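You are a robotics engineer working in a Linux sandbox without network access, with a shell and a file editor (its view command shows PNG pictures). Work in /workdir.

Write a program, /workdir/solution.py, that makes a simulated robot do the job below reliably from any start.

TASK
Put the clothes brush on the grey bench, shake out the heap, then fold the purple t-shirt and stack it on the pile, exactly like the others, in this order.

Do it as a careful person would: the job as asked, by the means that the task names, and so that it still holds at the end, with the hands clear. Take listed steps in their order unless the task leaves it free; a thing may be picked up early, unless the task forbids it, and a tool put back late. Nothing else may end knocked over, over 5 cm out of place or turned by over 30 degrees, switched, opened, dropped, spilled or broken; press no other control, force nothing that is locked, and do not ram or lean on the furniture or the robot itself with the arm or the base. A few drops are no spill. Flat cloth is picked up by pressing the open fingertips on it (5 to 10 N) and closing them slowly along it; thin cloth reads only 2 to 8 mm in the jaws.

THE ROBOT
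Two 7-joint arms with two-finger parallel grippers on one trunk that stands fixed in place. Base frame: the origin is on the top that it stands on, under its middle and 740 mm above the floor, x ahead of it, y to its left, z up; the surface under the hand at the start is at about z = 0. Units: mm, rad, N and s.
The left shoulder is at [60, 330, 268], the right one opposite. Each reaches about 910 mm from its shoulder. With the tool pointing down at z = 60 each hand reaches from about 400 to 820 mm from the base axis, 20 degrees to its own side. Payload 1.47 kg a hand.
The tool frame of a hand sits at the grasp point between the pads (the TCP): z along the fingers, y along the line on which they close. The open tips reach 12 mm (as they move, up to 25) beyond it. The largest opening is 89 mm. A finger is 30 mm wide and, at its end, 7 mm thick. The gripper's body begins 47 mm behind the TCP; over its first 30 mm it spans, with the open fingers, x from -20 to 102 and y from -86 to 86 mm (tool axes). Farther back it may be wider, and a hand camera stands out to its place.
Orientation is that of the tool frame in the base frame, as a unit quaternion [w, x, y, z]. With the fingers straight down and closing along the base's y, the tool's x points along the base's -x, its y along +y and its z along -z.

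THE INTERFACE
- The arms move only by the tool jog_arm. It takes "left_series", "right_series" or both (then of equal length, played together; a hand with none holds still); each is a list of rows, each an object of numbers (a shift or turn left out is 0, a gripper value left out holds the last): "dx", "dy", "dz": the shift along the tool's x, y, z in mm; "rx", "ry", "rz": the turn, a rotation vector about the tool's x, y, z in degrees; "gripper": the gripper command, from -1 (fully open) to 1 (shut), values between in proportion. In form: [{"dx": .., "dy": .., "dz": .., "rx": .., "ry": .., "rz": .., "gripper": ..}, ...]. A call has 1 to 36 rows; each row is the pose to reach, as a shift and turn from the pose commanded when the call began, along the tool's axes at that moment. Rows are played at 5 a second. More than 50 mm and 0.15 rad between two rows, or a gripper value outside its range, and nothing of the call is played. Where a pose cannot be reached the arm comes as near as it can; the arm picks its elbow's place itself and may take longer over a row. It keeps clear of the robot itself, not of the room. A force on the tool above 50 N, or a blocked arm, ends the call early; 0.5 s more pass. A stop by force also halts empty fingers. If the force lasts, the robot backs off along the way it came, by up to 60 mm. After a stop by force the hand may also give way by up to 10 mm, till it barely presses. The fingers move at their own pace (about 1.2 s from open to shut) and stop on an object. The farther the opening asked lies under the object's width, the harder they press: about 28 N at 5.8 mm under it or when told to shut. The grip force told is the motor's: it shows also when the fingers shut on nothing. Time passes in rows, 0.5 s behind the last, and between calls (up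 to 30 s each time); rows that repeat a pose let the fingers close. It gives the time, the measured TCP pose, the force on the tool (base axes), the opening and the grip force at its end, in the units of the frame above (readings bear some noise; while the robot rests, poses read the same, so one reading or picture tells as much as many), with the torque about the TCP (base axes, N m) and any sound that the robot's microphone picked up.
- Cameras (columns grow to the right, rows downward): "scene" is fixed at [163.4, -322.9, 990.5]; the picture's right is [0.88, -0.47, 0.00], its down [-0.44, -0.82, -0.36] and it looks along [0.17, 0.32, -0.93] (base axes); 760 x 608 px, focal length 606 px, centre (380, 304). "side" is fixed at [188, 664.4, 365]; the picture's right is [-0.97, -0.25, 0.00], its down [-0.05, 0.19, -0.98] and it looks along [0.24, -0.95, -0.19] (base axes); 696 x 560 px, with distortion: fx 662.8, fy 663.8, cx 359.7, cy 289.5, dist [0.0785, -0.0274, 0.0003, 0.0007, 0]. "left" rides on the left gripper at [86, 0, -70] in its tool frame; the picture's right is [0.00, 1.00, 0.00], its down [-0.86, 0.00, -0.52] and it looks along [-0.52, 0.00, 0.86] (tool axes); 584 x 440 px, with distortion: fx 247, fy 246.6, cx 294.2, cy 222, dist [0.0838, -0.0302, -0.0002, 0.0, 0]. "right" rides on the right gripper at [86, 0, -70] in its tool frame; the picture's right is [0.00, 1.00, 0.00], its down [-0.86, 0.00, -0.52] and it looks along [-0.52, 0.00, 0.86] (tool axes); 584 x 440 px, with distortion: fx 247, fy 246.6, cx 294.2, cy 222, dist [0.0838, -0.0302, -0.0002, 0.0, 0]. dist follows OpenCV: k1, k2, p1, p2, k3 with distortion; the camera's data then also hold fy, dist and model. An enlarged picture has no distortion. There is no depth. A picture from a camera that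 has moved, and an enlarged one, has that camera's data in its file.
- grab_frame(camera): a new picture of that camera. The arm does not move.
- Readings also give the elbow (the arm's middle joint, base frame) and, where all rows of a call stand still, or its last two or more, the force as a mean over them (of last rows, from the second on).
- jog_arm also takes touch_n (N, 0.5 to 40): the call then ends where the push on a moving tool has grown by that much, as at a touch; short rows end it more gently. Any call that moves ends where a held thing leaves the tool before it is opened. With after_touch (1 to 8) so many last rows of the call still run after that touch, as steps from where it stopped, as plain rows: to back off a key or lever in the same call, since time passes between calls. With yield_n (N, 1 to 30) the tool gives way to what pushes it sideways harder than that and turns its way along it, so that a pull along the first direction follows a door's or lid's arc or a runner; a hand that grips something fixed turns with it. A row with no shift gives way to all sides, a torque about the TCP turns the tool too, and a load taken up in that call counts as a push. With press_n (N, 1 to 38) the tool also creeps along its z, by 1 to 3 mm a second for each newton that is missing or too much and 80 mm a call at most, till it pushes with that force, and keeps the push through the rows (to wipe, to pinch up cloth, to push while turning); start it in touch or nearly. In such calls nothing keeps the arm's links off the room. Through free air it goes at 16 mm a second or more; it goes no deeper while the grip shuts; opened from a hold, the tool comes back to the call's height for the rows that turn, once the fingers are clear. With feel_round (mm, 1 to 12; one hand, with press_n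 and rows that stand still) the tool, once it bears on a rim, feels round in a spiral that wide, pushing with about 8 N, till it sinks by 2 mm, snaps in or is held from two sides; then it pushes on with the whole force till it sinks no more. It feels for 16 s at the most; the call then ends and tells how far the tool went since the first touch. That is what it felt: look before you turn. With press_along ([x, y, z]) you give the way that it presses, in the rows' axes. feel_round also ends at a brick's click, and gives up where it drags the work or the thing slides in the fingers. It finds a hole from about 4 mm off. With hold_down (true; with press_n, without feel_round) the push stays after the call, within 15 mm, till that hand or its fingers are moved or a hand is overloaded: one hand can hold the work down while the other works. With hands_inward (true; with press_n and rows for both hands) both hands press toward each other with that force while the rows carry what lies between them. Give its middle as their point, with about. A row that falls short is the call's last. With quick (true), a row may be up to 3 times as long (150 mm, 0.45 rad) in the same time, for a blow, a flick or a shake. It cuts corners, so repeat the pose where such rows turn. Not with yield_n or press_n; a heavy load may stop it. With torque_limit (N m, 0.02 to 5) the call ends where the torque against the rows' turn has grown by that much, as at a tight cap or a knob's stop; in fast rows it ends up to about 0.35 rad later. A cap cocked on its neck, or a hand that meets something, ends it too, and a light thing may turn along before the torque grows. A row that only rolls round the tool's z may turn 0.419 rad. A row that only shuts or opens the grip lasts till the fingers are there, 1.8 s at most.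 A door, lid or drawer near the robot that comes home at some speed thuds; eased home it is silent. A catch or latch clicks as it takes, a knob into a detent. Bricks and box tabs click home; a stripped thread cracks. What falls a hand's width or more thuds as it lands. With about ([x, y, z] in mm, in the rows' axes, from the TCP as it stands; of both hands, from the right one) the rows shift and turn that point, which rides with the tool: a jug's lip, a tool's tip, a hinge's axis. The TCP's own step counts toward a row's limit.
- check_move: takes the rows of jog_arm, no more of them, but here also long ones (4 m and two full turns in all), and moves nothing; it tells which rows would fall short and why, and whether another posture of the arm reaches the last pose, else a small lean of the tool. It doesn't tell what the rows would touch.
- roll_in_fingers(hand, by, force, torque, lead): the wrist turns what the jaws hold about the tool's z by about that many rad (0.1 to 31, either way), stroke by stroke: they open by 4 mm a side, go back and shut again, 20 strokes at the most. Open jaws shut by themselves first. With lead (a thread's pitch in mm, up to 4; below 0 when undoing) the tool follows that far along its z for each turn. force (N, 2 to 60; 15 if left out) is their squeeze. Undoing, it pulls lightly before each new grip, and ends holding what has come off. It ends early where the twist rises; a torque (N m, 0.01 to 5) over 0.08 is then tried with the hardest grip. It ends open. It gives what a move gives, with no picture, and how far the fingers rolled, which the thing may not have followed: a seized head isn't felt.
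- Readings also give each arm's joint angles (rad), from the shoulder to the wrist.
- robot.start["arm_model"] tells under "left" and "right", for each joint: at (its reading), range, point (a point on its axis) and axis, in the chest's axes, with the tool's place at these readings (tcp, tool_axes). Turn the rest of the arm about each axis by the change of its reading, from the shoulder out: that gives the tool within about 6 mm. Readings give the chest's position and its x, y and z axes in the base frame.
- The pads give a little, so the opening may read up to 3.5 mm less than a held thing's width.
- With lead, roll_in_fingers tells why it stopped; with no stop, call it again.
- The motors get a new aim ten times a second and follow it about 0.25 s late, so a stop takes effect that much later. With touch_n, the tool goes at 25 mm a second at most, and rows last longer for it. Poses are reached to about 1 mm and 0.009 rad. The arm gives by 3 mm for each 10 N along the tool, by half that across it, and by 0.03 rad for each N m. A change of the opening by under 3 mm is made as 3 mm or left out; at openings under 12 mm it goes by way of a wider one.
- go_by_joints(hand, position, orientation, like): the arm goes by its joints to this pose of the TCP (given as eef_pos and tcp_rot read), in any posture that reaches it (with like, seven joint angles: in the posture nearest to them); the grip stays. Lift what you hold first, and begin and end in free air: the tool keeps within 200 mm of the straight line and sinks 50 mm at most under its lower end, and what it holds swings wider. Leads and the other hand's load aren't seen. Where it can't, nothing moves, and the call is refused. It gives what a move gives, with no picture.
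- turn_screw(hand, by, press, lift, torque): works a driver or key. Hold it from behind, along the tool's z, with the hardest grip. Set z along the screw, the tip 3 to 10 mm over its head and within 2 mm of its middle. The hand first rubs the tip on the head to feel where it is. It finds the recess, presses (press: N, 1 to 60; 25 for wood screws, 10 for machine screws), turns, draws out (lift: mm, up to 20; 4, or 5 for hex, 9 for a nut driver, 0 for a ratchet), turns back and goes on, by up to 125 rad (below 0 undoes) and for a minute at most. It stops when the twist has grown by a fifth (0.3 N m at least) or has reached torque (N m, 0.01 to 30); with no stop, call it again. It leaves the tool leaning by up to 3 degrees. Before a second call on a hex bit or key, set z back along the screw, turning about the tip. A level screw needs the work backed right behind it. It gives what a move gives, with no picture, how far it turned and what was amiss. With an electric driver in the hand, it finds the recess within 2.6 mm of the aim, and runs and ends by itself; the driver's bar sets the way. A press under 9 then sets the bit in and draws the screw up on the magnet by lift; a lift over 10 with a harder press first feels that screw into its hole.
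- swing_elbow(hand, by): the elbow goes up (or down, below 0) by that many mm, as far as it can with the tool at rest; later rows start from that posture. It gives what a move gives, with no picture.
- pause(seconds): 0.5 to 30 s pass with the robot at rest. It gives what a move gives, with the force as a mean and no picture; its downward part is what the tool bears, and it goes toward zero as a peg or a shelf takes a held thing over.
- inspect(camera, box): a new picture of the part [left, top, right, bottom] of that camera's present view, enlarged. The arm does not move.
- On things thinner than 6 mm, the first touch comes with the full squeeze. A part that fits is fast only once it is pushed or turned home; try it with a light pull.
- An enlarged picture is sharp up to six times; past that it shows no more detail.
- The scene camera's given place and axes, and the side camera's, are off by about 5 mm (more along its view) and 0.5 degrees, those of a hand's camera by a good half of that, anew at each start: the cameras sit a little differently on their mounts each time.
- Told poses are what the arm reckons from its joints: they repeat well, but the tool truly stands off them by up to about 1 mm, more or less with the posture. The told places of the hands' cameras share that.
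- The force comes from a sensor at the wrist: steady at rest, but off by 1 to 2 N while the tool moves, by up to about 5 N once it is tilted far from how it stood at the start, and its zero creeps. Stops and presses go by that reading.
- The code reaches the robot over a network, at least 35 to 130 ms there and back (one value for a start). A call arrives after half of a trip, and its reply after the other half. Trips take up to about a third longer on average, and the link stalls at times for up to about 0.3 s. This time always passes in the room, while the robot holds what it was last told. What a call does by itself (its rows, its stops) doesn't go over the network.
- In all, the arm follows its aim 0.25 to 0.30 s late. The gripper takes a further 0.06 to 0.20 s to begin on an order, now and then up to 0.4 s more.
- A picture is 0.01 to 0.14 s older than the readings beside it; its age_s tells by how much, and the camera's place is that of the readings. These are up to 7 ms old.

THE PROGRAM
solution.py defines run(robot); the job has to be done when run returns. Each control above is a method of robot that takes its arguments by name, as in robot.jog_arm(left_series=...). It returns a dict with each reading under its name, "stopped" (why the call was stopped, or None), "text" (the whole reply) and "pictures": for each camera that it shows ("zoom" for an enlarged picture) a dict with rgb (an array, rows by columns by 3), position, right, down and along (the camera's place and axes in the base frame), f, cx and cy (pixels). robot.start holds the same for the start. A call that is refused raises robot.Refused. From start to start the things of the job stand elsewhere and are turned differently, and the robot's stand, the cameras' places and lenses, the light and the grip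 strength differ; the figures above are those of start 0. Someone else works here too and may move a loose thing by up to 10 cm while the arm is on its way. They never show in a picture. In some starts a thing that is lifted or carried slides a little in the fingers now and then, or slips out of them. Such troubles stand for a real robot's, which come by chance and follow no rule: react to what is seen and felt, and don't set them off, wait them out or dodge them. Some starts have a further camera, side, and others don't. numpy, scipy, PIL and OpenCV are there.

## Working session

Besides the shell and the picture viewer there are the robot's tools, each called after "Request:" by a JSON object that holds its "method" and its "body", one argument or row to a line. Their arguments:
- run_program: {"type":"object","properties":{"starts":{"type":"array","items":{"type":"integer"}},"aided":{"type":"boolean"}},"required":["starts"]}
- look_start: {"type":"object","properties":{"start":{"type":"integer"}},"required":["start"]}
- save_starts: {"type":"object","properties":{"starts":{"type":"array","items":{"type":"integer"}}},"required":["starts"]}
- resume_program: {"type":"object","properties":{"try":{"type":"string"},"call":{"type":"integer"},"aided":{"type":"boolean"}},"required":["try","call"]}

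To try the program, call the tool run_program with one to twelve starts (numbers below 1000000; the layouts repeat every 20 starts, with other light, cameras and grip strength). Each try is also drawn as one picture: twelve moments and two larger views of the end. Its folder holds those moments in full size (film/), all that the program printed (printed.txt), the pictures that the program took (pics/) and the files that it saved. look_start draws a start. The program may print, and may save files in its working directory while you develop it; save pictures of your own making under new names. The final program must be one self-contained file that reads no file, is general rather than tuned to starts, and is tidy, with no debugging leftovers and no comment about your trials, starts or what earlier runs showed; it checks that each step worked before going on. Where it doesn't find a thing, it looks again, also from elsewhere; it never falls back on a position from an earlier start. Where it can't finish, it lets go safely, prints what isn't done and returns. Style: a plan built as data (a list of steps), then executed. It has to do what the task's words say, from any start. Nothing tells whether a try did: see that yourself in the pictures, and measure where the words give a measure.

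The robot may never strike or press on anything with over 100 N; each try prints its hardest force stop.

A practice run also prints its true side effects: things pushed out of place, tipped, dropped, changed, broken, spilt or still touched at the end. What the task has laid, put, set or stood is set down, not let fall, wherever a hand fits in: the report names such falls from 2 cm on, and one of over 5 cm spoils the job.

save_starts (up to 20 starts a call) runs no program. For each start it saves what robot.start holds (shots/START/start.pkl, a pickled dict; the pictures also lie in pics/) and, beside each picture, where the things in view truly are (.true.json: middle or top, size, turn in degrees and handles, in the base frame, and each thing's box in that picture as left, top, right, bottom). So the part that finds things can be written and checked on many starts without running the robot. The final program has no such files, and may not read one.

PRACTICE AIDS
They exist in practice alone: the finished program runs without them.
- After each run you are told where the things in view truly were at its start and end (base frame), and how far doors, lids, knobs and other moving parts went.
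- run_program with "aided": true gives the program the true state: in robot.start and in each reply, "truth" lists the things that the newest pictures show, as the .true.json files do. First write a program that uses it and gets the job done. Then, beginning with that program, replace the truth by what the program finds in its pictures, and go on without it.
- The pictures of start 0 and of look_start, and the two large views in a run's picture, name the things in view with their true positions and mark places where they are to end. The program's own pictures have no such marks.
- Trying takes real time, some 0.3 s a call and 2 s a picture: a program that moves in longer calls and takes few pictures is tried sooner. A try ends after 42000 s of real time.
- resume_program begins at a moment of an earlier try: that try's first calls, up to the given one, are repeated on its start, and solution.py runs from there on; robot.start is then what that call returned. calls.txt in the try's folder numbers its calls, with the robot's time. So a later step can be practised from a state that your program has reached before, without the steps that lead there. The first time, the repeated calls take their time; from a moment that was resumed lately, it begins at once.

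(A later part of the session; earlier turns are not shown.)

```bash
cd /workdir; cat dev/p4.py | head -420
```

```text
# ---------------------------------------------------------------- the job

BRUSH_SIZE, BRUSH_HEIGHT = (114.0, 42.0), 30.0
TRAY_SIZE, TRAY_HEIGHT = (310.0, 230.0), 50.0
PILE_SEEN, PILE_HEIGHT = (340.0, 276.0), 44.0       # the pile's top, short of the collar's points
PACKET = (362.0, 284.0)                             # the folded shirt
PINCH_OPENING, TWO_LAYERS = 60.0, 3.35              # the jaws before a pinch, and on front and back of the shirt
PLEAT = 20.0                    # a fold comes to lie so far beyond the fingertips that laid it
HANG_X = 235.0                  # the shirt hangs clear of the arms' feet here
COLLAR_Y = 260.0                # the right hand still reaches the collar here
HEM_BITE = 38.0                 # so much of the hem goes between the fingers
HEM_SHORT = 85.0                # the hem is folded to so far short of the collar's points
OVERHANG = 127.0                # the folded shirt is carried so far from the collar's points
HOVER = 154.0                   # fingertips at this height pass over the shirt on the pile
PRINT_TO_SHOULDERS, SHOULDER_SLOPE = 207.0, 20.0
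SKIM = ((-126, 62, 43), (-55, 76, 35), (-12, 94, 29))       # from the shoulders, from the middle line, over the pile


class Job:
    def __init__(self, robot):
        self.robot = robot
        self.arms = Arms(robot)
        self.room = self.pile = self.lane = self.hem_y = None
        self.brush_place = self.tray_place = self.tray_home = None
        self.hold = self.fit = self.corner = self.seen = self.strip = self.packet = None
        self.stacked = False
        self.face_up = False        # known from an earlier sight of the print, which a flap may hide

    # ------------------------------------------------------------ looking

    def picture(self, hand):
        """A picture by a hand's camera, with points along the links that may stand in its way."""
        reply = self.robot.grab_frame(camera=hand)
        links = []
        for arm in HANDS:
            position, turn = self.arms.tcp(arm)
            joints = [SHOULDER[arm] * [1, 1, 0], SHOULDER[arm], self.arms.now[arm + "_elbow"], position - turn.apply([0, 0, 247])]
            for start, end in itertools.pairwise(joints + [position] * (arm != hand)):
                links += list(np.linspace(start, end, 8))
        return {**reply["pictures"][hand], "links": links}

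    def look(self, places, z=340.0, heading=None):
        """Pictures from above a place for each hand named."""
        paths = {}
        for hand, place in places.items():
            facing = outward(hand, place) if heading is None else heading
            offset = place - 84 * direction(facing) - SHOULDER[hand][:2]
            place = SHOULDER[hand][:2] + np.clip(length(offset) + 34, 340, 700) * direction(bearing(offset))
            paths[hand] = [{"z": max(self.arms.pose(hand)[2], min(z, 200))},
                           {"place": place, "z": z, "heading": facing, "lean": 22, **UPRIGHT, "opening": WIDE_OPEN}]
        self.arms.move(paths)
        return [self.picture(hand) for hand in places]

    def rest(self, *hands):
        """Move hands up and aside, out of the other one's way."""
        places = {"left": np.array([270.0, 590.0]), "right": np.array([300.0, max(-560.0, self.room.right + 160)])}
        self.arms.move({hand: [{"z": max(self.arms.pose(hand)[2], 160)},
                               {"place": places[hand], "z": 310, "heading": outward(hand, places[hand]), **UPRIGHT, "opening": WIDE_OPEN}]
                        for hand in hands})

    def work_with(self, hand):
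        self.rest(*(other for other in HANDS if other != hand))
        return hand

    def find(self, what, hand, near, size, height, tolerance=28):
        """Find a thing by its colour and size, from above a place and else from around it. It may stand on the pile."""
        for shift in ((0, 0), (20, 20), (-70, 70), (70, -70), (0, 150)):
            pictures = self.look({hand: near + shift})
            for floor in (0.0,) if what == "pile" else (PILE_HEIGHT, 0.0):
                view = View(pictures, floor + height - 2, self.room)
                box = find_box(view, what, size, tolerance)
                if box and (what == "pile" or self.floor(box.middle) == floor):
                    return box
            near = patch_middle(view, what, near) if size[1] > 100 else near
        raise Trouble(f"the {what} is not in sight")

    def floor(self, place):
        return PILE_HEIGHT * (self.pile.distance(place) < 0)

    def see_shirt(self, z=5.0, heaped=False):
        """Look over the whole lane with both hands; again from elsewhere if a part was hidden."""
        middle, pictures = np.array([self.room.back - 220, self.hem_y + 335]), []
        for shift, apart in (([0, 0], 190), ([-130, 0], 260), ([-60, -260], 190)):
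            pictures += self.look({hand: middle + shift + [0, SIDE[hand] * apart] for hand in HANDS}, heading=0)
            if heaped and len(pictures) < 4:
                continue
            view = View(pictures, z, self.room, carve=heaped)
            if area(opened(view.mask("shirt"), 20)) > 15000 and Shirt(view).hidden < 60:
                break
        return Shirt(view)

    def find_pile(self, near):
        top = self.find("pile", self.work_with("right"), near, PILE_SEEN, PILE_HEIGHT)
        self.pile = Box(top.middle, PACKET, top.angle)

    def survey(self):
        for hand in sorted(HANDS, key=lambda hand: -SIDE[hand] * self.arms.pose(hand)[1]):
            pose = np.array([415, 20 + 350 * SIDE[hand], 375, 0, 24, 0, 0.0])
            self.arms.unwind(hand, pose[:3], orientation(hand, pose))
        pictures = [self.picture(hand) for hand in HANDS]
        self.room = self.arms.room = find_room(View(pictures, 0.0, None))
        view = View(pictures, 0.0, self.room)
        ends = {"pile": self.room.right + 350, "tray": self.room.left - 200}
        rough = {what: patch_middle(view, what, np.array([self.room.back - 350, y])) for what, y in ends.items()}
        self.find_pile(rough["pile"])
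        self.brush_place, self.tray_place = self.pile.at(0, 70), rough["tray"]
        self.lane = (self.pile.corners()[:, 1].max() + 10, self.room.left - 5)
        self.hem_y = max(self.lane[0] + 45, min(-130, self.room.left - 650))

    # ------------------------------------------------------------ the brush and the tray

    def grasp(self, hand, place, heading, z, opening, width):
        """Take a rigid thing from above."""
        self.arms.move({hand: [{"place": place, "z": max(z + 130, 220), "heading": heading, **UPRIGHT, "opening": opening},
                               {"z": z + 45, "speed": STEADY}]}, speed=STEADY)
        if self.arms.move({hand: [{"z": z}]}, speed=5, touch_n=6):
            z = self.arms.pose(hand)[2] + 6
        self.arms.move({hand: [{"z": z}, {"opening": 0}, {}, {}]}, speed=SLOW)
        if not width[0] < self.arms.gap(hand) < width[1]:
            self.arms.move({hand: [{"opening": opening}, {}, {"z": z + 120}]}, speed=STEADY)
            raise Trouble("the fingers did not close on the thing")
        self.arms.holding.add(hand)

    def set_down(self, hand, z, opening):
        """Lower what the hand holds till it stands, at about z, and let go."""
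        self.arms.move({hand: [{"z": min(z + 18, self.arms.pose(hand)[2])}, {}]}, speed=SLOW)
        self.arms.move({hand: [{"z": max(z - 20, 3)}]}, speed=3, touch_n=4.5)
        self.arms.move({hand: [{"opening": opening}, {}, {}, {"z": z + 110}]}, speed=SLOW)

    def find_brush(self):
        brush = self.find("brush", "right", self.brush_place, BRUSH_SIZE, BRUSH_HEIGHT, tolerance=24)
        self.brush_place = brush.middle
        return brush

    def free_place(self):
        """A clear place for the brush, right of the pile, and its heading there."""
        view = View(self.look({"right": np.array([self.room.back - 230, max(self.pile.middle[1] - 230, self.room.right + 140)])}), 0.0, self.room)
        bare = opened(view.mask("bench"), 6)
        clearance = depth_map(closed(bare, 10) & (MAP[..., 0] < self.room.back) & (self.pile.distance(MAP) > 20))
        options = []
        for x, y, axis in itertools.product(np.arange(250, self.room.back - 90, 15),
                                            np.arange(self.room.right + 60, self.pile.middle[1] - 120, 15), (0, 45, 90, 135)):
            place = np.array([x, y])
            room = value_at(clearance, place + np.outer([-45, 0, 45], direction(axis))).min()
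            options.append((min(room, 75) - self.pile.distance(place) / 10, room, place, heading_along("right", place, axis)))
        for _, room, place, heading in sorted(options, key=lambda option: -option[0]):
            if room > 40 and self.room.strain("right", place, heading) == 0:
                return place, heading
        raise Trouble("the bench has no free place for the brush")

    def put_brush_on_bench(self):
        place, heading = self.free_place()
        brush = self.find_brush()
        self.grasp("right", brush.middle, heading_along("right", brush.middle, brush.angle), self.floor(brush.middle) + 6, 80, (26, 50))
        try:
            self.arms.move({"right": [{"z": PILE_HEIGHT + 24}, {"place": place, "heading": heading}]}, speed=SLOW)
        finally:
            self.brush_place = self.arms.pose("right")[:2]
        self.set_down("right", 6, 66)
        brush = self.find_brush()
        if brush.middle[1] > self.pile.middle[1] or self.pile.distance(brush.corners()).min() < 20:
            raise Trouble("the brush does not lie clear of the pile")

    def parking_side(self):
        return 1 if self.room.left > 660 else -1

    def find_tray(self):
        hand = self.work_with("left" if self.tray_place[1] > -100 else "right")
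        tray = self.find("tray", hand, self.tray_place, TRAY_SIZE, TRAY_HEIGHT)
        return Box(tray.middle, TRAY_SIZE, wrap(tray.angle, 45 * self.parking_side(), 180))

    def tray_grip(self, tray, goal):
        """The strain, the hand, the wall and the turn for carrying the tray by the middle of a long wall."""
        options = []
        for hand, side, half_turn in itertools.product(HANDS, (1, -1), (0, 180)):
            wall = side * (TRAY_SIZE[1] / 2 - 4)
            strain = sum(self.room.strain(hand, box.at(0, wall), box.angle + half_turn, z=60) for box in (tray, goal))
            options.append((strain - SIDE[hand] * side + half_turn / 90, hand, wall, half_turn))
        return min(options)

    def carry_tray(self, tray, goal):
        """The way leads round the foot of the arm that carries, and high over the shirt."""
        _, hand, wall, half_turn = self.tray_grip(tray, goal)
        foot, path, high = SHOULDER[self.work_with(hand)][:2], [], 140 if self.stacked else 230
        ends = [(outward(hand, box.middle), length(box.middle - foot), box.angle, high if box.middle[0] > 280 else 120) for box in (tray, goal)]
        for around, radius, angle, z in np.linspace(*ends, 7):
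            middle = np.clip(foot + radius * direction(around), [-200, self.room.right + 210], [self.room.back - 210, 1000])
            path.append({"place": Box(middle, TRAY_SIZE, angle).at(0, wall), "z": z, "heading": angle + half_turn})
        path[0]["place"], path[-1]["place"] = tray.at(0, wall), goal.at(0, wall)
        self.grasp(hand, path[0]["place"], path[0]["heading"], self.floor(tray.middle) + 16, 45, (0.8, 8))
        try:
            self.arms.move({hand: [{"z": self.arms.pose(hand)[2] + 34, "speed": SLOW}, *path]}, speed=40)
        finally:
            pose = self.arms.pose(hand)
            self.tray_place = pose[:2] - turned([0, wall], pose[3] - half_turn)
        self.set_down(hand, self.floor(goal.middle) + 16, 45)

    def bring_tray(self, tray, goal, relay):
        """Move the tray till it stands at the goal; by way of a relay place if no hand reaches both."""
        for _ in range(4):
            if length(tray.middle - goal.middle) < 20 and abs(tray.angle - goal.angle) < 10:
                return
            stops = [stop for stop in (goal, relay) if self.tray_grip(tray, stop)[0] < math.inf]
            if not stops:
                break
            self.carry_tray(tray, stops[0])
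            tray = self.find_tray()
        raise Trouble("the tray does not get to its place")

    def park_tray(self):
        """The shirt needs the tray's place too, so the tray waits beside the foot of an arm."""
        tray, side = self.find_tray(), self.parking_side()
        self.tray_home = self.tray_home or tray
        wall = np.array([[TRAY_SIZE[1] / 2, 590 * side + along] for along in np.linspace(-155, 155, 12)])
        x = next((x for x in np.arange(30.0, -10.0, -5.0) if self.pile.distance(wall + [x, 0]).min() > 45), -10.0)
        self.bring_tray(tray, Box(np.array([x, 590.0 * side]), TRAY_SIZE, 90.0 * side), Box(self.pile.at(0, 10), TRAY_SIZE, self.pile.angle))

    def return_tray(self):
        relay = Box(np.array([self.room.back - 330, max(self.lane[0] + 170, 0)]), TRAY_SIZE, 0.0)
        self.bring_tray(self.find_tray(), self.tray_home, relay)

    # ------------------------------------------------------------ handling cloth

    def easiest(self, hand, place, axis, freedom=90):
        """The strain and heading of the best pinch at a place, with the jaws closing about across an axis."""
        options = []
        for off in sorted(range(-freedom, freedom + 1, 15), key=abs):
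            heading = heading_along(hand, place, axis + off)
            options.append((self.room.strain(hand, place, heading) + abs(off) / 3, heading))
        return min(options)

    def in_reach(self, hand, place, inward):
        """The strain and the spot of a pinch at a place, or as little farther into the cloth as the hand needs."""
        for deeper in (0, 20, 40):
            strain, heading = self.easiest(hand, place + deeper * direction(inward), inward)
            if strain < math.inf:
                break
        return strain + 2 * deeper, (place + deeper * direction(inward), heading)

    def descend(self, heights):
        """Lower the hands onto the cloth; near the pile's edge so slowly that a finger may meet it."""
        wary = any(abs(self.pile.distance(self.arms.pose(hand)[:2])) < 75 and z < PILE_HEIGHT for hand, z in heights.items())
        self.arms.move({hand: [{"z": max(z, (PILE_HEIGHT + 14) * wary)}] for hand, z in heights.items()}, speed=STEADY)
        if wary and self.arms.move({hand: [{"z": z}] for hand, z in heights.items()}, speed=5, touch_n=12):
            raise Trouble("a finger met the pile")

    def pinch(self, spots, top=5.0, opening=PINCH_OPENING):
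        """Press the open fingertips on the cloth and close them along it. spots: hand -> (place, heading)."""
        if any(self.room.strain(hand, *spot) == math.inf for hand, spot in spots.items()):
            raise Trouble("the place to pinch is out of reach")
        self.arms.move({hand: [{"place": place, "z": top + 130, "heading": heading, **UPRIGHT, "opening": opening}]
                        for hand, (place, heading) in spots.items()})
        self.descend(dict.fromkeys(spots, top + 4))
        self.arms.move({hand: [{}, {"opening": 0}, {}] for hand in spots}, speed=STEADY, press_n=6)
        self.check_caught(spots)

    def pinch_through(self, spots):
        """Pinch front and back together; a hand that got only one of them tries again, nearer to the other hand."""
        self.pinch(spots)
        middle, again = np.mean([place for place, _ in spots.values()], axis=0), {}
        for hand, (place, heading) in spots.items():
            nearer = place + 18 * direction(bearing(middle - place))
            if self.arms.gap(hand) < TWO_LAYERS and self.room.strain(hand, nearer, heading) < math.inf:
                again[hand] = nearer, heading
        if again:
            self.arms.move(dict.fromkeys(again, [{"z": 9, "opening": PINCH_OPENING}]), speed=STEADY)
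            self.pinch(again)

    def check_caught(self, hands):
        if not all(1.2 < self.arms.gap(hand) < 24 for hand in hands):
            raise Trouble("the fingers did not shut on the cloth")
        self.arms.holding |= set(hands)

    def scoop_path(self, hand, place, inward, opening, step, steepest):
        """The inner finger rests on the cloth at a place, while the outer one slides up to it, lower by a step."""
        gaps = np.array([*np.arange(opening, 15.0, -6.0), 8.0])
        beyond = np.interp(gaps, *FINGER_REACH) - TIP
        heading = wrap(inward - 90, 0, 180)
        for limit, tilt in itertools.product((steepest, steepest / 2), sorted(range(-30, 31, 2), key=abs)):
            slant = np.minimum(np.arcsin(step / (np.maximum(gaps, 18) + FINGER)), math.radians(limit))
            back = gaps / 2 * np.cos(slant) + beyond * np.sin(slant)
            z = (gaps / 2 + FINGER) * np.sin(slant) + beyond * np.cos(slant) + abs(tilt) / 4 + 3 * (gaps < 15)
            poses = np.column_stack([place - np.outer(back, direction(inward)), z, np.tile([heading, 0, tilt], (len(gaps), 1)),
                                     np.sign(wrap(inward - heading)) * np.degrees(slant), gaps * (gaps > 15)])
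            if np.min(self.room.margins(hand, poses)) >= 0:
                return [{name: pose[index] for name, index in Arms.POSE.items()} for pose in poses]
        raise Trouble("the place to scoop is out of reach")

    def scoop(self, spots, *how):
        """Take all the layers of the folded shirt; a plain pinch would get only the top ones."""
        paths = {hand: self.scoop_path(hand, place, *how) for hand, place in spots.items()}
        self.arms.move({hand: [{**path[0], "z": 135}] for hand, path in paths.items()})
        self.descend({hand: path[0]["z"] + 6 for hand, path in paths.items()})
        self.arms.move({hand: [{}] * 6 for hand in paths}, speed=STEADY, press_n=6)
        raised = {hand: min(self.arms.pose(hand)[2] - path[0]["z"], 3) for hand, path in paths.items()}
        for ease in (0, 3, 6):
            rest = {hand: [{**point, "z": point["z"] + raised[hand] + ease} for point in path[1:] if point["opening"] <= self.arms.gap(hand)]
                    for hand, path in paths.items()}
            if not self.arms.move({hand: [*path, {}, {}] for hand, path in rest.items()}, speed=STEADY, touch_n=22):
                break
        self.check_caught(spots)

    def hover(self, hand, place, axis, opening):
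        self.arms.move({hand: [{"place": place, "z": HOVER, "heading": heading_along(hand, place, axis), **UPRIGHT, "opening": opening}]})

    def stroke(self, hand, z, way):
        """Press lightly on the cloth under the hand, from z down, and draw its top layer along."""
        end = self.arms.pose(hand)[:2] + way
        self.arms.move({hand: [{"z": z}]}, speed=STEADY)
        self.arms.move({hand: [*[{}] * 4, {"place": end}, {}]}, speed=8, press_n=3)
        self.arms.move({hand: [{"z": HOVER}]}, speed=STEADY)

    def lay(self, start, end, slope_from, low, width=None):
        """Let what hangs from the bar come down at 45 degrees between two places, and let go of it."""
        run = length(end - start)
        slope = min(run, slope_from - low)
        width = width or self.arms.bar()[5]
        self.arms.carry([{"place": start, "z": slope_from},
                         {"place": start + (end - start) * slope / run, "z": slope_from - slope},
                         {"place": end, "z": low, "width": width, "speed": SLOW}, {},
                         {"opening": 36}, {}, {"z": low + 90}])

    def note_hold(self, middle, width, trail, slack=0.0):
        trail = np.array([trail, 0.0])
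        self.face_up = False
        self.hold = Hold(middle - slack * trail + np.outer([1, -1], [0, width / 2]), trail, slack)

    # ------------------------------------------------------------ shaking out

    def pinch_edge(self, toward=None):
        """Take the shirt by the most pointed bit of its edge, if possible in a direction. Returns whether it is a corner."""
        shirt = self.see_shirt(z=10, heaped=True)
        options = []
        for off in range(-180, 180, 15):
            tip, inward, bulk = shirt.tip(direction((toward or 0) + off))
            strain, heading = self.easiest("left", tip + 28 * direction(inward), inward)
            astray = 0 if toward is None else 3 * max(abs(off) - 15, 0)
            options.append((bulk / 100 + strain / 2 + astray + 40 * (abs(self.pile.distance(tip)) < 70), off, tip, inward, heading, bulk))
        _, _, tip, inward, heading, bulk = min(options)
        self.rest("right")
        try:
            self.pinch({"left": (tip + 28 * direction(inward), heading)}, top=self.floor(tip) + 10)
        except Trouble:
            self.arms.move({"left": [{"z": 150, "opening": PINCH_OPENING}]})
            self.pinch({"left": (tip + 70 * direction(inward), heading)}, top=self.floor(tip) + 15)
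            return False
        return bulk < 3600 and area(shirt.mask) > 110000

    def shake_and_trail(self, high, low, swerve):
        """Shake the shirt in the left hand, and lower it along the bench, so that its lowest end lies apart."""
        start = np.array([min(270.0, self.room.back - 410), max(self.lane[0] + 110, -150.0)])
        end = np.array([370.0, min(start[1] + high - low, self.room.left - 150)])
        half_way = np.array([start[0] + swerve * (start[1] > -50), (start[1] + end[1]) / 2])
        up, down = {"z": high}, {"z": high - 110}
        self.arms.move({"left": [{"place": start + [20, 60], "z": 500, "heading": outward("left", start)}, {"place": start, **up},
                                 down, down, up, up, down, down, up, up, up, {"z": high - 40, "speed": 55},
                                 {"place": half_way, "z": (high + low) / 2 - 30, "speed": 55},
                                 {"place": end, "z": low, "heading": outward("left", end), "speed": 55}]})
        return start, end

    def pinch_tail(self, start, end):
        """Take the end of the trailed shirt with the right hand, if it hung at full length."""
        view = View(self.look({"right": np.minimum(start + 0.3 * (end - start), [400, 130])}, z=280, heading=0), 6.0, self.room)
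        if area(opened(view.mask("shirt"), 20)) < 15000:
            return False
        tip, inward, _ = Shirt(view).tip(direction(bearing(start - end)))
        place = tip + 26 * direction(inward)
        strain, heading = self.easiest("right", place, inward)
        if length(place - end) < 0.6 * length(start - end) or strain == math.inf:
            return False
        self.pinch({"right": (place, heading)}, top=8)
        return True

    def take_off_pile(self):
        """A shirt that came to lie badly on the pile goes back onto the bench."""
        view = View(self.look({self.work_with("right"): self.pile.middle}, z=370), PILE_HEIGHT + 12, self.room)
        if area(view.mask("shirt") & (self.pile.distance(MAP) < 0)) > 15000:
            place = Shirt(view).inside(self.pile.at(90, 90), 35)
            self.pinch({"right": (place, self.easiest("right", place, self.pile.angle)[1])}, top=self.floor(place) + 15)
            lane = np.array([370, min(self.hem_y + 360, 300)])
            self.arms.move({"right": [{"z": 340}, {"place": lane, "z": 300, "heading": 45},
                                      {"z": 50}, {"opening": 60}, {}, {"z": 220}]}, speed=70)
        self.stacked = False

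    def shake_out(self):
        """The lowest point of a hanging shirt is a corner, so end with a corner in each hand."""
        if self.stacked:
            self.take_off_pile()
        corner, self.corner = self.corner, None
        if corner:
            self.pinch({self.work_with("left"): corner})
        by_corner = bool(corner) or self.pinch_edge()
        for _ in range(4):
            start, end = self.shake_and_trail(*((840, 300, 0) if by_corner else (740, 160, 140)))
            if by_corner and self.pinch_tail(start, end):
                self.stretch(540)
                return self.lay_away(470)
            self.arms.move({"left": [{"place": end + [110, 20], "z": 40}, {"opening": 60}, {}, {"z": 200}]}, speed=70)
            self.pinch_edge(bearing(start - end))
            by_corner = True
        raise Trouble("the shirt does not hang loose")

    def stretch(self, width, shakes=2):
        """Lift the shirt, draw the hands apart till it pulls, and shake it."""
        self.arms.carry([{"z": 100}, {"place": [HANG_X + 40, self.hem_y + 320], "z": 580, "angle": 90, "width": width}, {}], speed=80)
        if not self.arms.carry([{"width": 820}], speed=5, touch_n=3):
            raise Trouble("the shirt does not come taut")
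        width = self.arms.bar()[5] - 6
        up, down = {"z": 580}, {"z": 490}
        self.arms.carry([{"width": width - 10}, *[down, down, up, up] * shakes, {"width": width}], speed=FAST)

    def lay_away(self, depth):
        """Lay the stretched shirt down so that the hands end at the wall."""
        y, width = sum(self.lane) / 2, self.arms.bar()[5]
        start, end = np.array([HANG_X, y]), np.array([self.room.back - 68, y])
        slope_from = np.clip(depth - 15, end[0] - start[0], 520)
        self.lay(start, end, slope_from, 14, min(width, self.lane[1] - self.lane[0] - 50))
        self.note_hold(end, width, -1, slope_from - (end[0] - start[0]))
```

```bash
cd /workdir; sed -n 420,800p dev/p4.py
```

```text
        self.note_hold(end, width, -1, slope_from - (end[0] - start[0]))

    def lay_toward(self):
        """Lay the stretched shirt down so that the hands end near the robot; what hung on the far side ends on top."""
        y, width = self.hem_y + 320, self.arms.bar()[5]
        start, end = np.array([self.room.back - 75, y]), np.array([np.clip(self.room.back - 455, 180, 265), y])
        self.arms.carry([{"place": [min(start[0], 420), y], "z": 565}, {"place": start + [27, 0], "z": 555}, {}])
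        self.lay(start, end, length(end - start) - 10, 14)
        self.note_hold(end - [PLEAT, 0], width, 1)

    # ------------------------------------------------------------ spreading

    def see_fit(self):
        """A shirt that seems to have been held near its neck is twisted: front and back have rolled round."""
        self.fit, self.corner = Fit.best(self.see_shirt(), self.hold), None
        self.face_up |= self.fit.face_up()
        if self.hold.trail[0] > 0 and abs(self.fit.held[0, 1]) < 100:
            tip, inward, _ = self.fit.shirt.tip(direction(40))
            self.corner = self.in_reach("left", tip + 28 * direction(inward), inward)[1]
            raise Trouble("the shirt lies twisted")

    def best_pair(self):
        """Of the landmarks in sight, the two that bring the shirt nearest to lying spread with its hem to the right."""
        ranks = {("shoulder", True): 0, ("sleeve", False): 2, ("shoulder", False): 2.5, ("sleeve", True): 3}
        spots, options = self.fit.spots(), []
        pinches = {key: self.in_reach("right" if key[0] == "hem" else "left", *spots[key][:2]) for key in spots}
        upper = [key for key in spots if key[0] != "hem" and pinches[key][0] < math.inf]
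        for left, right in itertools.product(upper, spots.keys() & {("hem", 1), ("hem", -1)}):
            span = spots[left][0] - spots[right][0]
            crossed = span[1] < -40 or (span[0] > 0 and span @ direction(outward("left", spots[left][0]) + 90) < 50)
            if length(span) > 230 and not crossed and pinches[right][0] < math.inf:
                ends = np.array([np.multiply(LANDMARKS[name][0], [1, side]) for name, side in (left, right)])
                cost = ranks[left[0], left[1] == right[1]] + 2.5 * (length(ends - self.fit.held).max() < 110)
                cost += sum(spots[key][2] + pinches[key][0] / 80 for key in (left, right))
                options.append((cost, ends, {"left": pinches[left][1], "right": pinches[right][1]}))
        if options and self.fit.score > 150:
            return min(options, key=lambda option: option[0])[1:]
        if upper:
            key = min(upper, key=lambda key: 1.5 * (key[0] != "sleeve") + spots[key][2] + pinches[key][0] / 80)
            self.corner = pinches[key][1]
        raise Trouble("no corners of the shirt can be made out that would bring its hem to the right")

    def spread(self):
        """Take better and better pairs of corners, till the shirt lies flat along the bench."""
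        for _ in range(5):
            self.see_fit()
            if self.fit.fold_ends() is not None:
                return
            ends, spots = self.best_pair()
            self.pinch_through(spots)
            self.stretch(length(ends[1] - ends[0]) - 90)
            if ends[0, 1] * ends[1, 1] > 0:
                self.lay_toward()
            else:
                self.lay_away(np.abs((PATTERN - ends[0]) @ direction(bearing(ends[1] - ends[0]) + 90)).max())
        raise Trouble("the shirt does not come to lie flat")

    # ------------------------------------------------------------ folding

    def pinch_line(self, ends):
        """Pinch a line along the bench: its shoulder end with the left hand, its hem end with the right."""
        axis = bearing(ends[1] - ends[0])
        self.pinch_through({hand: (end, self.easiest(hand, end, axis, 45)[1]) for hand, end in zip(HANDS, ends)})

    def fold_first_side(self):
        """Lifted by its far fold line and laid toward the robot, the shirt turns over, with that side folded onto it."""
        for _ in range(4):
            ends, turns_over = self.fit.fold_ends(), self.hold.trail[0] > 0
            if ends is None:
                raise Trouble("the shirt does not lie spread")
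            face_up = self.face_up != turns_over
            self.pinch_line(ends)
            self.stretch(self.arms.bar()[5] - 10, shakes=0)
            self.lay_toward()
            self.face_up = face_up
            self.see_fit()
            if turns_over and not self.face_up and self.second_fold() is not None:
                return
        raise Trouble("the first side does not fold")

    def second_fold(self):
        """Where to pinch the sleeve and the hem, and where to bring them; None unless the first fold is straight and in its place."""
        ends = self.fit.fold_ends()
        if ends is None:
            return None
        line, bend = self.fit.shirt.near_fold(ends[1, 1], ends[0, 1])
        halves = ends[:, 0] - FOLD_ENDS[:, 1] - np.polyval(line, ends[:, 1])
        if bend > 20 or (np.abs(halves - PACKET[1] / 2 + 1) > [23, 40]).any():
            return None
        spots = {hand: self.side_grip(hand, anchor) for hand, anchor in zip(HANDS, FOLD_ENDS)}
        if not all(spots.values()):
            return None
        grips, across = np.array([place for place, _ in spots.values()]), direction(-math.degrees(math.atan(line[0])))
        beyond = (grips[:, 0] - np.polyval(line, grips[:, 1])) * across[0] - np.clip(2 * halves[0], PACKET[1] - 9, PACKET[1] - 1)
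        return spots, beyond, across

    def side_grip(self, hand, anchor):
        """The place and heading of the best grip on the free side that lies well on the cloth; or None."""
        side, options = [1, self.fit.free_side()], [(math.inf, None)]
        part = self.fit.locate(anchor * side, spread=170, share=0)
        for place, cost in zip(part.place(SIDE_GRIPS[hand][:, :2] * side), SIDE_GRIPS[hand][:, 2]):
            if (depth := value_at(self.fit.shirt.depth, place)) > 18:
                strain, heading = self.easiest(hand, place, 90)
                options.append((strain + cost + 2 * max(27 - depth, 0), (place, heading)))
        return min(options, key=lambda option: option[0])[1]

    def fold_second_side(self):
        """The sleeve flops back over the fingers that carry it, so they brush it inward as they leave."""
        spots, beyond, across = self.second_fold()
        self.pinch_through(spots)
        paths = {}
        for (hand, (grip, _)), radius, brush in zip(spots.items(), beyond, (120, 20)):
            way, start = 2 * radius - PLEAT - 8, self.arms.pose(hand)[:2]
            start += ((grip - start) @ across) * across
            paths[hand] = [{"place": start - share * way * across, "z": 16 + rise * (0.6 * radius - 5)}
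                           for share, rise in ((0.03, 0.2), (0.25, 0.8), (0.55, 1.0), (0.85, 0.6), (1.0, 0.05))]
            paths[hand] += [{}, {"opening": 40}, {"z": 26}, {"place": np.maximum(start - (way + brush) * across, [225, -1000])}, {"z": 130}]
        self.arms.move(paths, speed=35)

    def tidy_strip(self):
        """Where the cuff has flopped out over the second fold, it is stroked back."""
        for strokes_left in (3, 2, 1, 0):
            self.seen = self.see_shirt(z=8)
            place, excess = self.seen.bulge(PACKET[1] + 2)
            if not strokes_left or not 12 < excess < 90:
                break
            self.hover(self.work_with("left"), place - [38, 0], 0, 50)
            self.stroke("left", 11, [-excess - 28, 0])
        self.strip = self.seen.folded(90)
        self.check_shape(self.strip, (675, PACKET[1]), (40, 24), 18)

    def check_shape(self, box, size, tolerance, stray):
        if (np.abs(np.subtract(box.size, size)) > tolerance).any():
            raise Trouble(f"the folded shirt measures {box.size[0]:.0f} by {box.size[1]:.0f} mm")
        if np.abs(box.local(self.seen.edge)[:, 1]).max() > box.size[1] / 2 + stray:
            raise Trouble("a part of the shirt sticks out")

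    def within_sides(self, box, along, inset):
        """For each hand how far across the folded shirt it grips; the left one takes the far side."""
        edge = box.local(self.seen.edge)
        beside = edge[np.abs(edge[:, 0] - along) < 55, 1]
        return {hand: np.median(beside[SIDE[hand] * beside < 0]) + SIDE[hand] * inset for hand in HANDS}

    def take_hem(self):
        self.find_pile(self.pile.middle)
        strip, edge = self.strip, self.strip.local(self.seen.edge)
        hem = edge[edge[:, 0] < 40 - strip.size[0] / 2]
        for hand, across in self.within_sides(strip, 85 - strip.size[0] / 2, 30).items():
            place = strip.at(hem[np.argsort(np.abs(hem[:, 1] - across))[:3], 0].min() + HEM_BITE, across)
            self.scoop({hand: place}, strip.angle, HEM_BITE + 20, 7, 9)
            if self.arms.gap(hand) < 3:
                self.arms.move({hand: [{"z": 16, "opening": 34}, {}]}, speed=SLOW)
                self.scoop({hand: place}, strip.angle, HEM_BITE + 32, 7, 9)
            self.arms.move({hand: [{"z": 22, "tilt": 0, "slant": -12}]}, speed=SLOW)

    def see_collar(self, angle):
        """The middle of the strip at its collar's points, seen by the hands that hold up its hem; or None."""
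        shirt = Shirt(View([self.picture("left")], 6.0, self.room, fingers_open=False))
        hands = self.arms.bar()[:2]
        edge, normals = turned(shirt.edge - hands, -angle), turned(shirt.normals, -angle)
        front = edge[(normals[:, 0] > 0.5) & (edge[:, 0] > 60) & (np.abs(edge[:, 1]) < 160)]
        if len(front) < 15:
            return None
        tip = np.sort(front[:, 0])[-2]
        sides = [edge[(side * normals[:, 1] > 0.85) & (side * edge[:, 1] > 80) & (np.abs(edge[:, 0] - tip + 85) < 35), 1] for side in (1, -1)]
        if min(map(len, sides)) < 3 or abs(np.median(sides[0]) - np.median(sides[1]) - self.strip.size[1]) > 40:
            return None
        return hands + turned([tip, np.mean([np.median(side) for side in sides])], angle)

    def fold_hem_over(self):
        """The strip is drawn along till both hands will reach its collar; then its hem goes over in a low arc."""
        strip, z = self.strip, 145.0
        start, collar = self.arms.bar()[:2], strip.at(strip.size[0] / 2)
        pull = max(collar[1] - COLLAR_Y, 50)
        turn = np.array([max(start[0], 325 + 0.1 * pull + 0.7 * (150 - self.room.leeway("right"))), start[1] + 50 - pull])
        rise = (3 * start + turn) / 4
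        extra = PILE_HEIGHT * (self.pile.distance(rise) < 40)
        angle = bearing(collar - turn)
        collar, along = collar - pull * direction(angle), direction(angle)
        self.arms.carry([{"z": 45 + extra, "speed": SLOW}, {"place": rise, "z": 90 + extra, "slant": -22},
                         {"place": turn, "z": z, "angle": angle - 90}])
        for before in (245, 205):
            self.arms.carry([{"place": collar - before * along, "slant": 0}, {}])
            if (seen := self.see_collar(angle)) is not None:
                break
        else:
            raise Trouble("the collar is not in sight")
        end = seen - (HEM_SHORT + HEM_BITE - 3) * along
        self.arms.carry([{"place": end - 80 * along, "z": z - 35}, {"place": end - 30 * along, "z": 62, "speed": SLOW},
                         {"place": end, "z": 28, "speed": SLOW}, {}, {"opening": 30}, {},
                         {"place": end + 30 * along, "z": 46, "speed": SLOW}, {"z": 130}])
        self.packet = Box(seen - PACKET[0] / 2 * along, PACKET, angle)

    def check_packet(self):
        self.see_packet("left", self.packet.at(70), on_pile=self.pile.distance(self.packet.at(-PACKET[0] / 2)) < -20)
        self.packet = self.seen.folded(self.packet.angle)
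        self.check_shape(self.packet, (PACKET[0] + 10, PACKET[1]), (25, 24), 15)

    def see_packet(self, hand, above, on_pile=True):
        heights = 12 + on_pile * PILE_HEIGHT * np.clip(1.2 - self.pile.distance(MAP) / 80, 0, 1)
        self.seen = Shirt(View(self.look({self.work_with(hand): above}, z=370), heights, self.room))

    def take_packet(self):
        """Each hand takes a pleat of a side that includes the edge of the hem."""
        self.find_pile(self.pile.middle)
        packet = self.packet
        along = packet.size[0] / 2 - OVERHANG
        spots = {hand: packet.at(along, across) for hand, across in self.within_sides(packet, along - 20, 18).items()}
        self.scoop(spots, packet.angle + 180, 86, 9, 22)

    def touch_down(self, width, z):
        """Where along the pile the laying starts: at its near end, as far as the right shoulder allows."""
        for along in np.arange(-200, -130, 2.0):
            tips = np.array([self.pile.at(along, side * width / 2) for side in (1, -1)])
            margin = self.room.lean("left", [*tips[0], z, self.pile.angle + 90, 0, 0, 40])[1][0]
            if length(tips - SHOULDER["right"][:2]).min() > 118 and tips[:, 0].min() > 110 and margin >= 0:
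                break
        return along

    def stack(self):
        """Hung by its open end and laid down away from the robot, the packet turns face up."""
        packet, pile = self.packet, Box(self.pile.at(0, 4), PACKET, self.pile.angle)
        bar, back = self.arms.bar(), -direction(packet.angle)
        hang = packet.size[0] - OVERHANG
        lifted = bar[:2] + 0.8 * hang * back + [0.9 * (150 - self.room.leeway("right")), 0]
        top, low, turn = PILE_HEIGHT + hang + 10, PILE_HEIGHT + 28, pile.angle + 180 - packet.angle
        start, end = self.touch_down(bar[5], top - 10), packet.size[0] / 2 - OVERHANG - 14
        turning_place = np.array([min(300, self.room.back - 380), lifted[1]])
        self.stacked = True
        self.arms.carry([{"z": 30, "slant": -12, "speed": SLOW}, {"place": bar[:2] + 50 * back, "z": 100, "slant": 0, "speed": SLOW},
                         {"place": lifted, "z": hang + 40},
                         {"place": (lifted + turning_place) / 2, "z": top + 30, "angle": bar[4] + turn / 2, "slant": 28},
                         {"place": turning_place, "z": PILE_HEIGHT + 335, "angle": bar[4] + turn, "slant": 40},
                         {"place": np.maximum(pile.at(start), [260, -1000])}, {"place": pile.at(start), "speed": SLOW}, {}, {}])
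        self.arms.carry([{"z": top + 10, "speed": SLOW}, {"place": pile.at(start + 6), "z": top - 10, "speed": SLOW},
                         {"place": pile.at(start + 95), "z": top - 90, "slant": 25, "speed": 35},
                         {"place": pile.at(end - 35), "z": low + 27, "slant": 5, "speed": 35},
                         {"place": pile.at(end), "z": low, "speed": SLOW}, {},
                         {"place": pile.at(end + 20), "z": low + 8, "slant": -10, "opening": 56}, {},
                         {"place": pile.at(end + 75), "z": low + 6, "speed": SLOW}, {"z": low + 100, "slant": 0}])

    def see_shoulders(self):
        """In the pile's axes: the point between the shoulders if they lay flat, as the print tells, and how far each one reaches."""
        self.see_packet("right", self.pile.middle)
        along, across = self.pile.local(self.seen.edge).T
        printed = self.pile.local(self.seen.print)[:, 0]
        in_place = np.abs(printed + 50) < 75
        if area(in_place) < 1500:
            raise Trouble("the shirt does not lie face up on the pile")
        flat = np.array([np.median(printed[in_place]) + PRINT_TO_SHOULDERS, np.percentile(across[along > -20], [3, 97]).mean()])
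        return flat, {side: np.mean([along[np.abs(across - flat[1] - side * out) < 10].max(initial=0) for out in (45, 65, 85, 105)])
                      for side in (1, -1)}

    def skim(self, flat, side):
        """Pass the fingertips just over a shoulder. That unrolls it, and leaves flat cloth alone."""
        first, *rest = ({"place": self.pile.at(*flat + [along, side * out]), "z": PILE_HEIGHT + height} for along, out, height in SKIM)
        self.hover("right", first["place"], self.pile.angle + SHOULDER_SLOPE * side, 56)
        self.arms.move({"right": [first, {}, *({**point, "speed": 14} for point in rest), {"z": HOVER}]}, speed=STEADY)

    def unroll(self):
        """The collar end rolls back as the shirt is laid."""
        for _ in range(5):
            flat, reach = self.see_shoulders()
            side = min(reach, key=reach.get)
            if reach[side] > flat[0] - 15:
                return
            self.skim(flat, side)

    def draw(self, place, side, way):
        """Pinch a shoulder, draw it toward the pile's far end, and spread the pleat again."""
        self.hover("right", place, self.pile.angle + SHOULDER_SLOPE * side, 40)
        self.arms.move({"right": [{"z": PILE_HEIGHT + 15}]}, speed=STEADY)
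        self.arms.move({"right": [*[{}] * 6, {"opening": 0}, {}]}, speed=STEADY, press_n=6)
        z, end = self.arms.pose("right")[2], place + way * direction(self.pile.angle + 10 * side)
        self.arms.move({"right": [{"z": z + 6}, {"place": end}, {"z": z}, {"opening": 40, "z": z - 2}, {}, {"z": HOVER, "speed": STEADY}]}, speed=12)

    def smooth(self):
        """Draw the shoulders in turn, till they are even and the shirt is as long as those on the pile."""
        for tolerance in (7, 7, 9, 9, 12, 18, 24):
            flat, reach = self.see_shoulders()
            near = np.percentile(self.pile.local(self.seen.edge)[:, 0], 3)
            goal = np.clip(max(reach.values()), 176 + np.clip(near + 180, -20, 14) / 2, 190)
            side = min(reach, key=reach.get)
            if reach[side] > goal - tolerance:
                return
            self.draw(self.pile.at(reach[side] - 30, flat[1] + 92 * side), side, min(goal - reach[side] + 4, 28))
        raise Trouble("the shoulders do not come to lie even")

    def check_pile(self):
        shirt, others = self.seen.folded(self.pile.angle), Box(self.pile.at(3), (PACKET[0] + 8, PACKET[1]), self.pile.angle)
        self.check_shape(shirt, others.size, (26, 26), 15)
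        if np.abs(others.local(shirt.corners()) - others.local(others.corners())).max() > 28:
            raise Trouble("the shirt does not lie square on the pile")
        if area(self.seen.print) < 450:
            raise Trouble("the shirt does not lie face up")

    # ------------------------------------------------------------ ending

    def let_go(self):
        """Put down whatever is held, open the hands above it, and part them one at a time."""
        hands = [hand for hand in HANDS if self.arms.opening[hand] < 25 and self.arms.gap(hand) > 0.8]
        regardless = contextlib.suppress(Trouble, self.robot.Refused)
        self.arms.holding.clear()
        if len(hands) == 1 and self.arms.pose(hands[0])[2] > 260:
            over_lane = np.array([300, min(self.hem_y + 320, 300)])
            with regardless:
                self.arms.move({self.work_with(hands[0]): [{"place": over_lane, "heading": outward(hands[0], over_lane), **UPRIGHT}]}, speed=STEADY)
        if hands:
            stages = [([{"z": min(130, *(self.arms.pose(hand)[2] for hand in hands))}], {"speed": STEADY}),
                      ([{"z": 20}], {"speed": 5, "touch_n": 4}), ([{"opening": 60}, {}, {"z": 220}], {"speed": STEADY})]
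            for path, options in stages:
                with regardless:
                    self.arms.move(dict.fromkeys(hands, path), **options)
        for hand in ("left", "right", "left"):
            with regardless:
                self.rest(hand)

    def clear_hands(self):
        self.rest(*HANDS)


@dataclass
class Step:
    name: str
    action: callable
    tries: int = 6
    back_to: tuple = ()         # where to go on after its failures, in turn; by default the step is repeated


SHAKE, SPREAD, STRIP = "shake out the heap", "spread the shirt", "tidy the folded sides"
PACK, UNROLL, TRAY = "check the folded shirt", "unroll the collar", "put the tray back"
PLAN = [
    Step("look over the bench", Job.survey, tries=3),
    Step("put the brush on the bench", Job.put_brush_on_bench),
    Step("make room", Job.park_tray, tries=4),
    Step(SHAKE, Job.shake_out, tries=8),
    Step(SPREAD, Job.spread, tries=10, back_to=(SHAKE,)),
    Step("fold the first side", Job.fold_first_side, back_to=(SPREAD, SPREAD, SHAKE)),
    Step("fold the second side", Job.fold_second_side, back_to=(SPREAD, SHAKE)),
    Step(STRIP, Job.tidy_strip, back_to=(SHAKE,)),
    Step("take the hem", Job.take_hem, back_to=(STRIP, STRIP, SHAKE)),
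    Step("fold the hem over", Job.fold_hem_over, back_to=(SHAKE,)),
    Step(PACK, Job.check_packet, back_to=(SHAKE,)),
    Step("take the folded shirt", Job.take_packet, back_to=(PACK, PACK, SHAKE)),
    Step("stack it on the pile", Job.stack, back_to=(SHAKE,)),
    Step(UNROLL, Job.unroll, back_to=(UNROLL, SHAKE)),
    Step("smooth the shoulders", Job.smooth, back_to=(UNROLL, SHAKE)),
    Step("check the pile", Job.check_pile, back_to=(UNROLL, SHAKE)),
    Step(TRAY, Job.return_tray, tries=3),
    Step("clear the hands", Job.clear_hands, tries=2),
]
PATIENCE = 1400.0               # seconds, after which the shirt is not shaken out anew


def run(robot):
    job = Job(robot)
    names = [step.name for step in PLAN]
    failures = dict.fromkeys(names, 0)
    index = 0
    while index < len(PLAN):
        step = PLAN[index]
        try:
            step.action(job)
            print(f"done: {step.name}")
            index += 1
        except (Trouble, robot.Refused, ValueError) as trouble:
            print(f"could not {step.name}: {trouble}")
            if job.room:
                job.let_go()
            again = step.back_to[failures[step.name] % len(step.back_to)] if step.back_to else step.name
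            failures[step.name] += 1
            if failures[step.name] < step.tries and (again != SHAKE or job.arms.now["clock"] < PATIENCE):
                index = names.index(again)
            else:
                closing = max(names.index(TRAY), index + 1) if job.tray_home else len(PLAN)
                print("not done: " + ", ".join(names[index:closing]))
                index = closing
```

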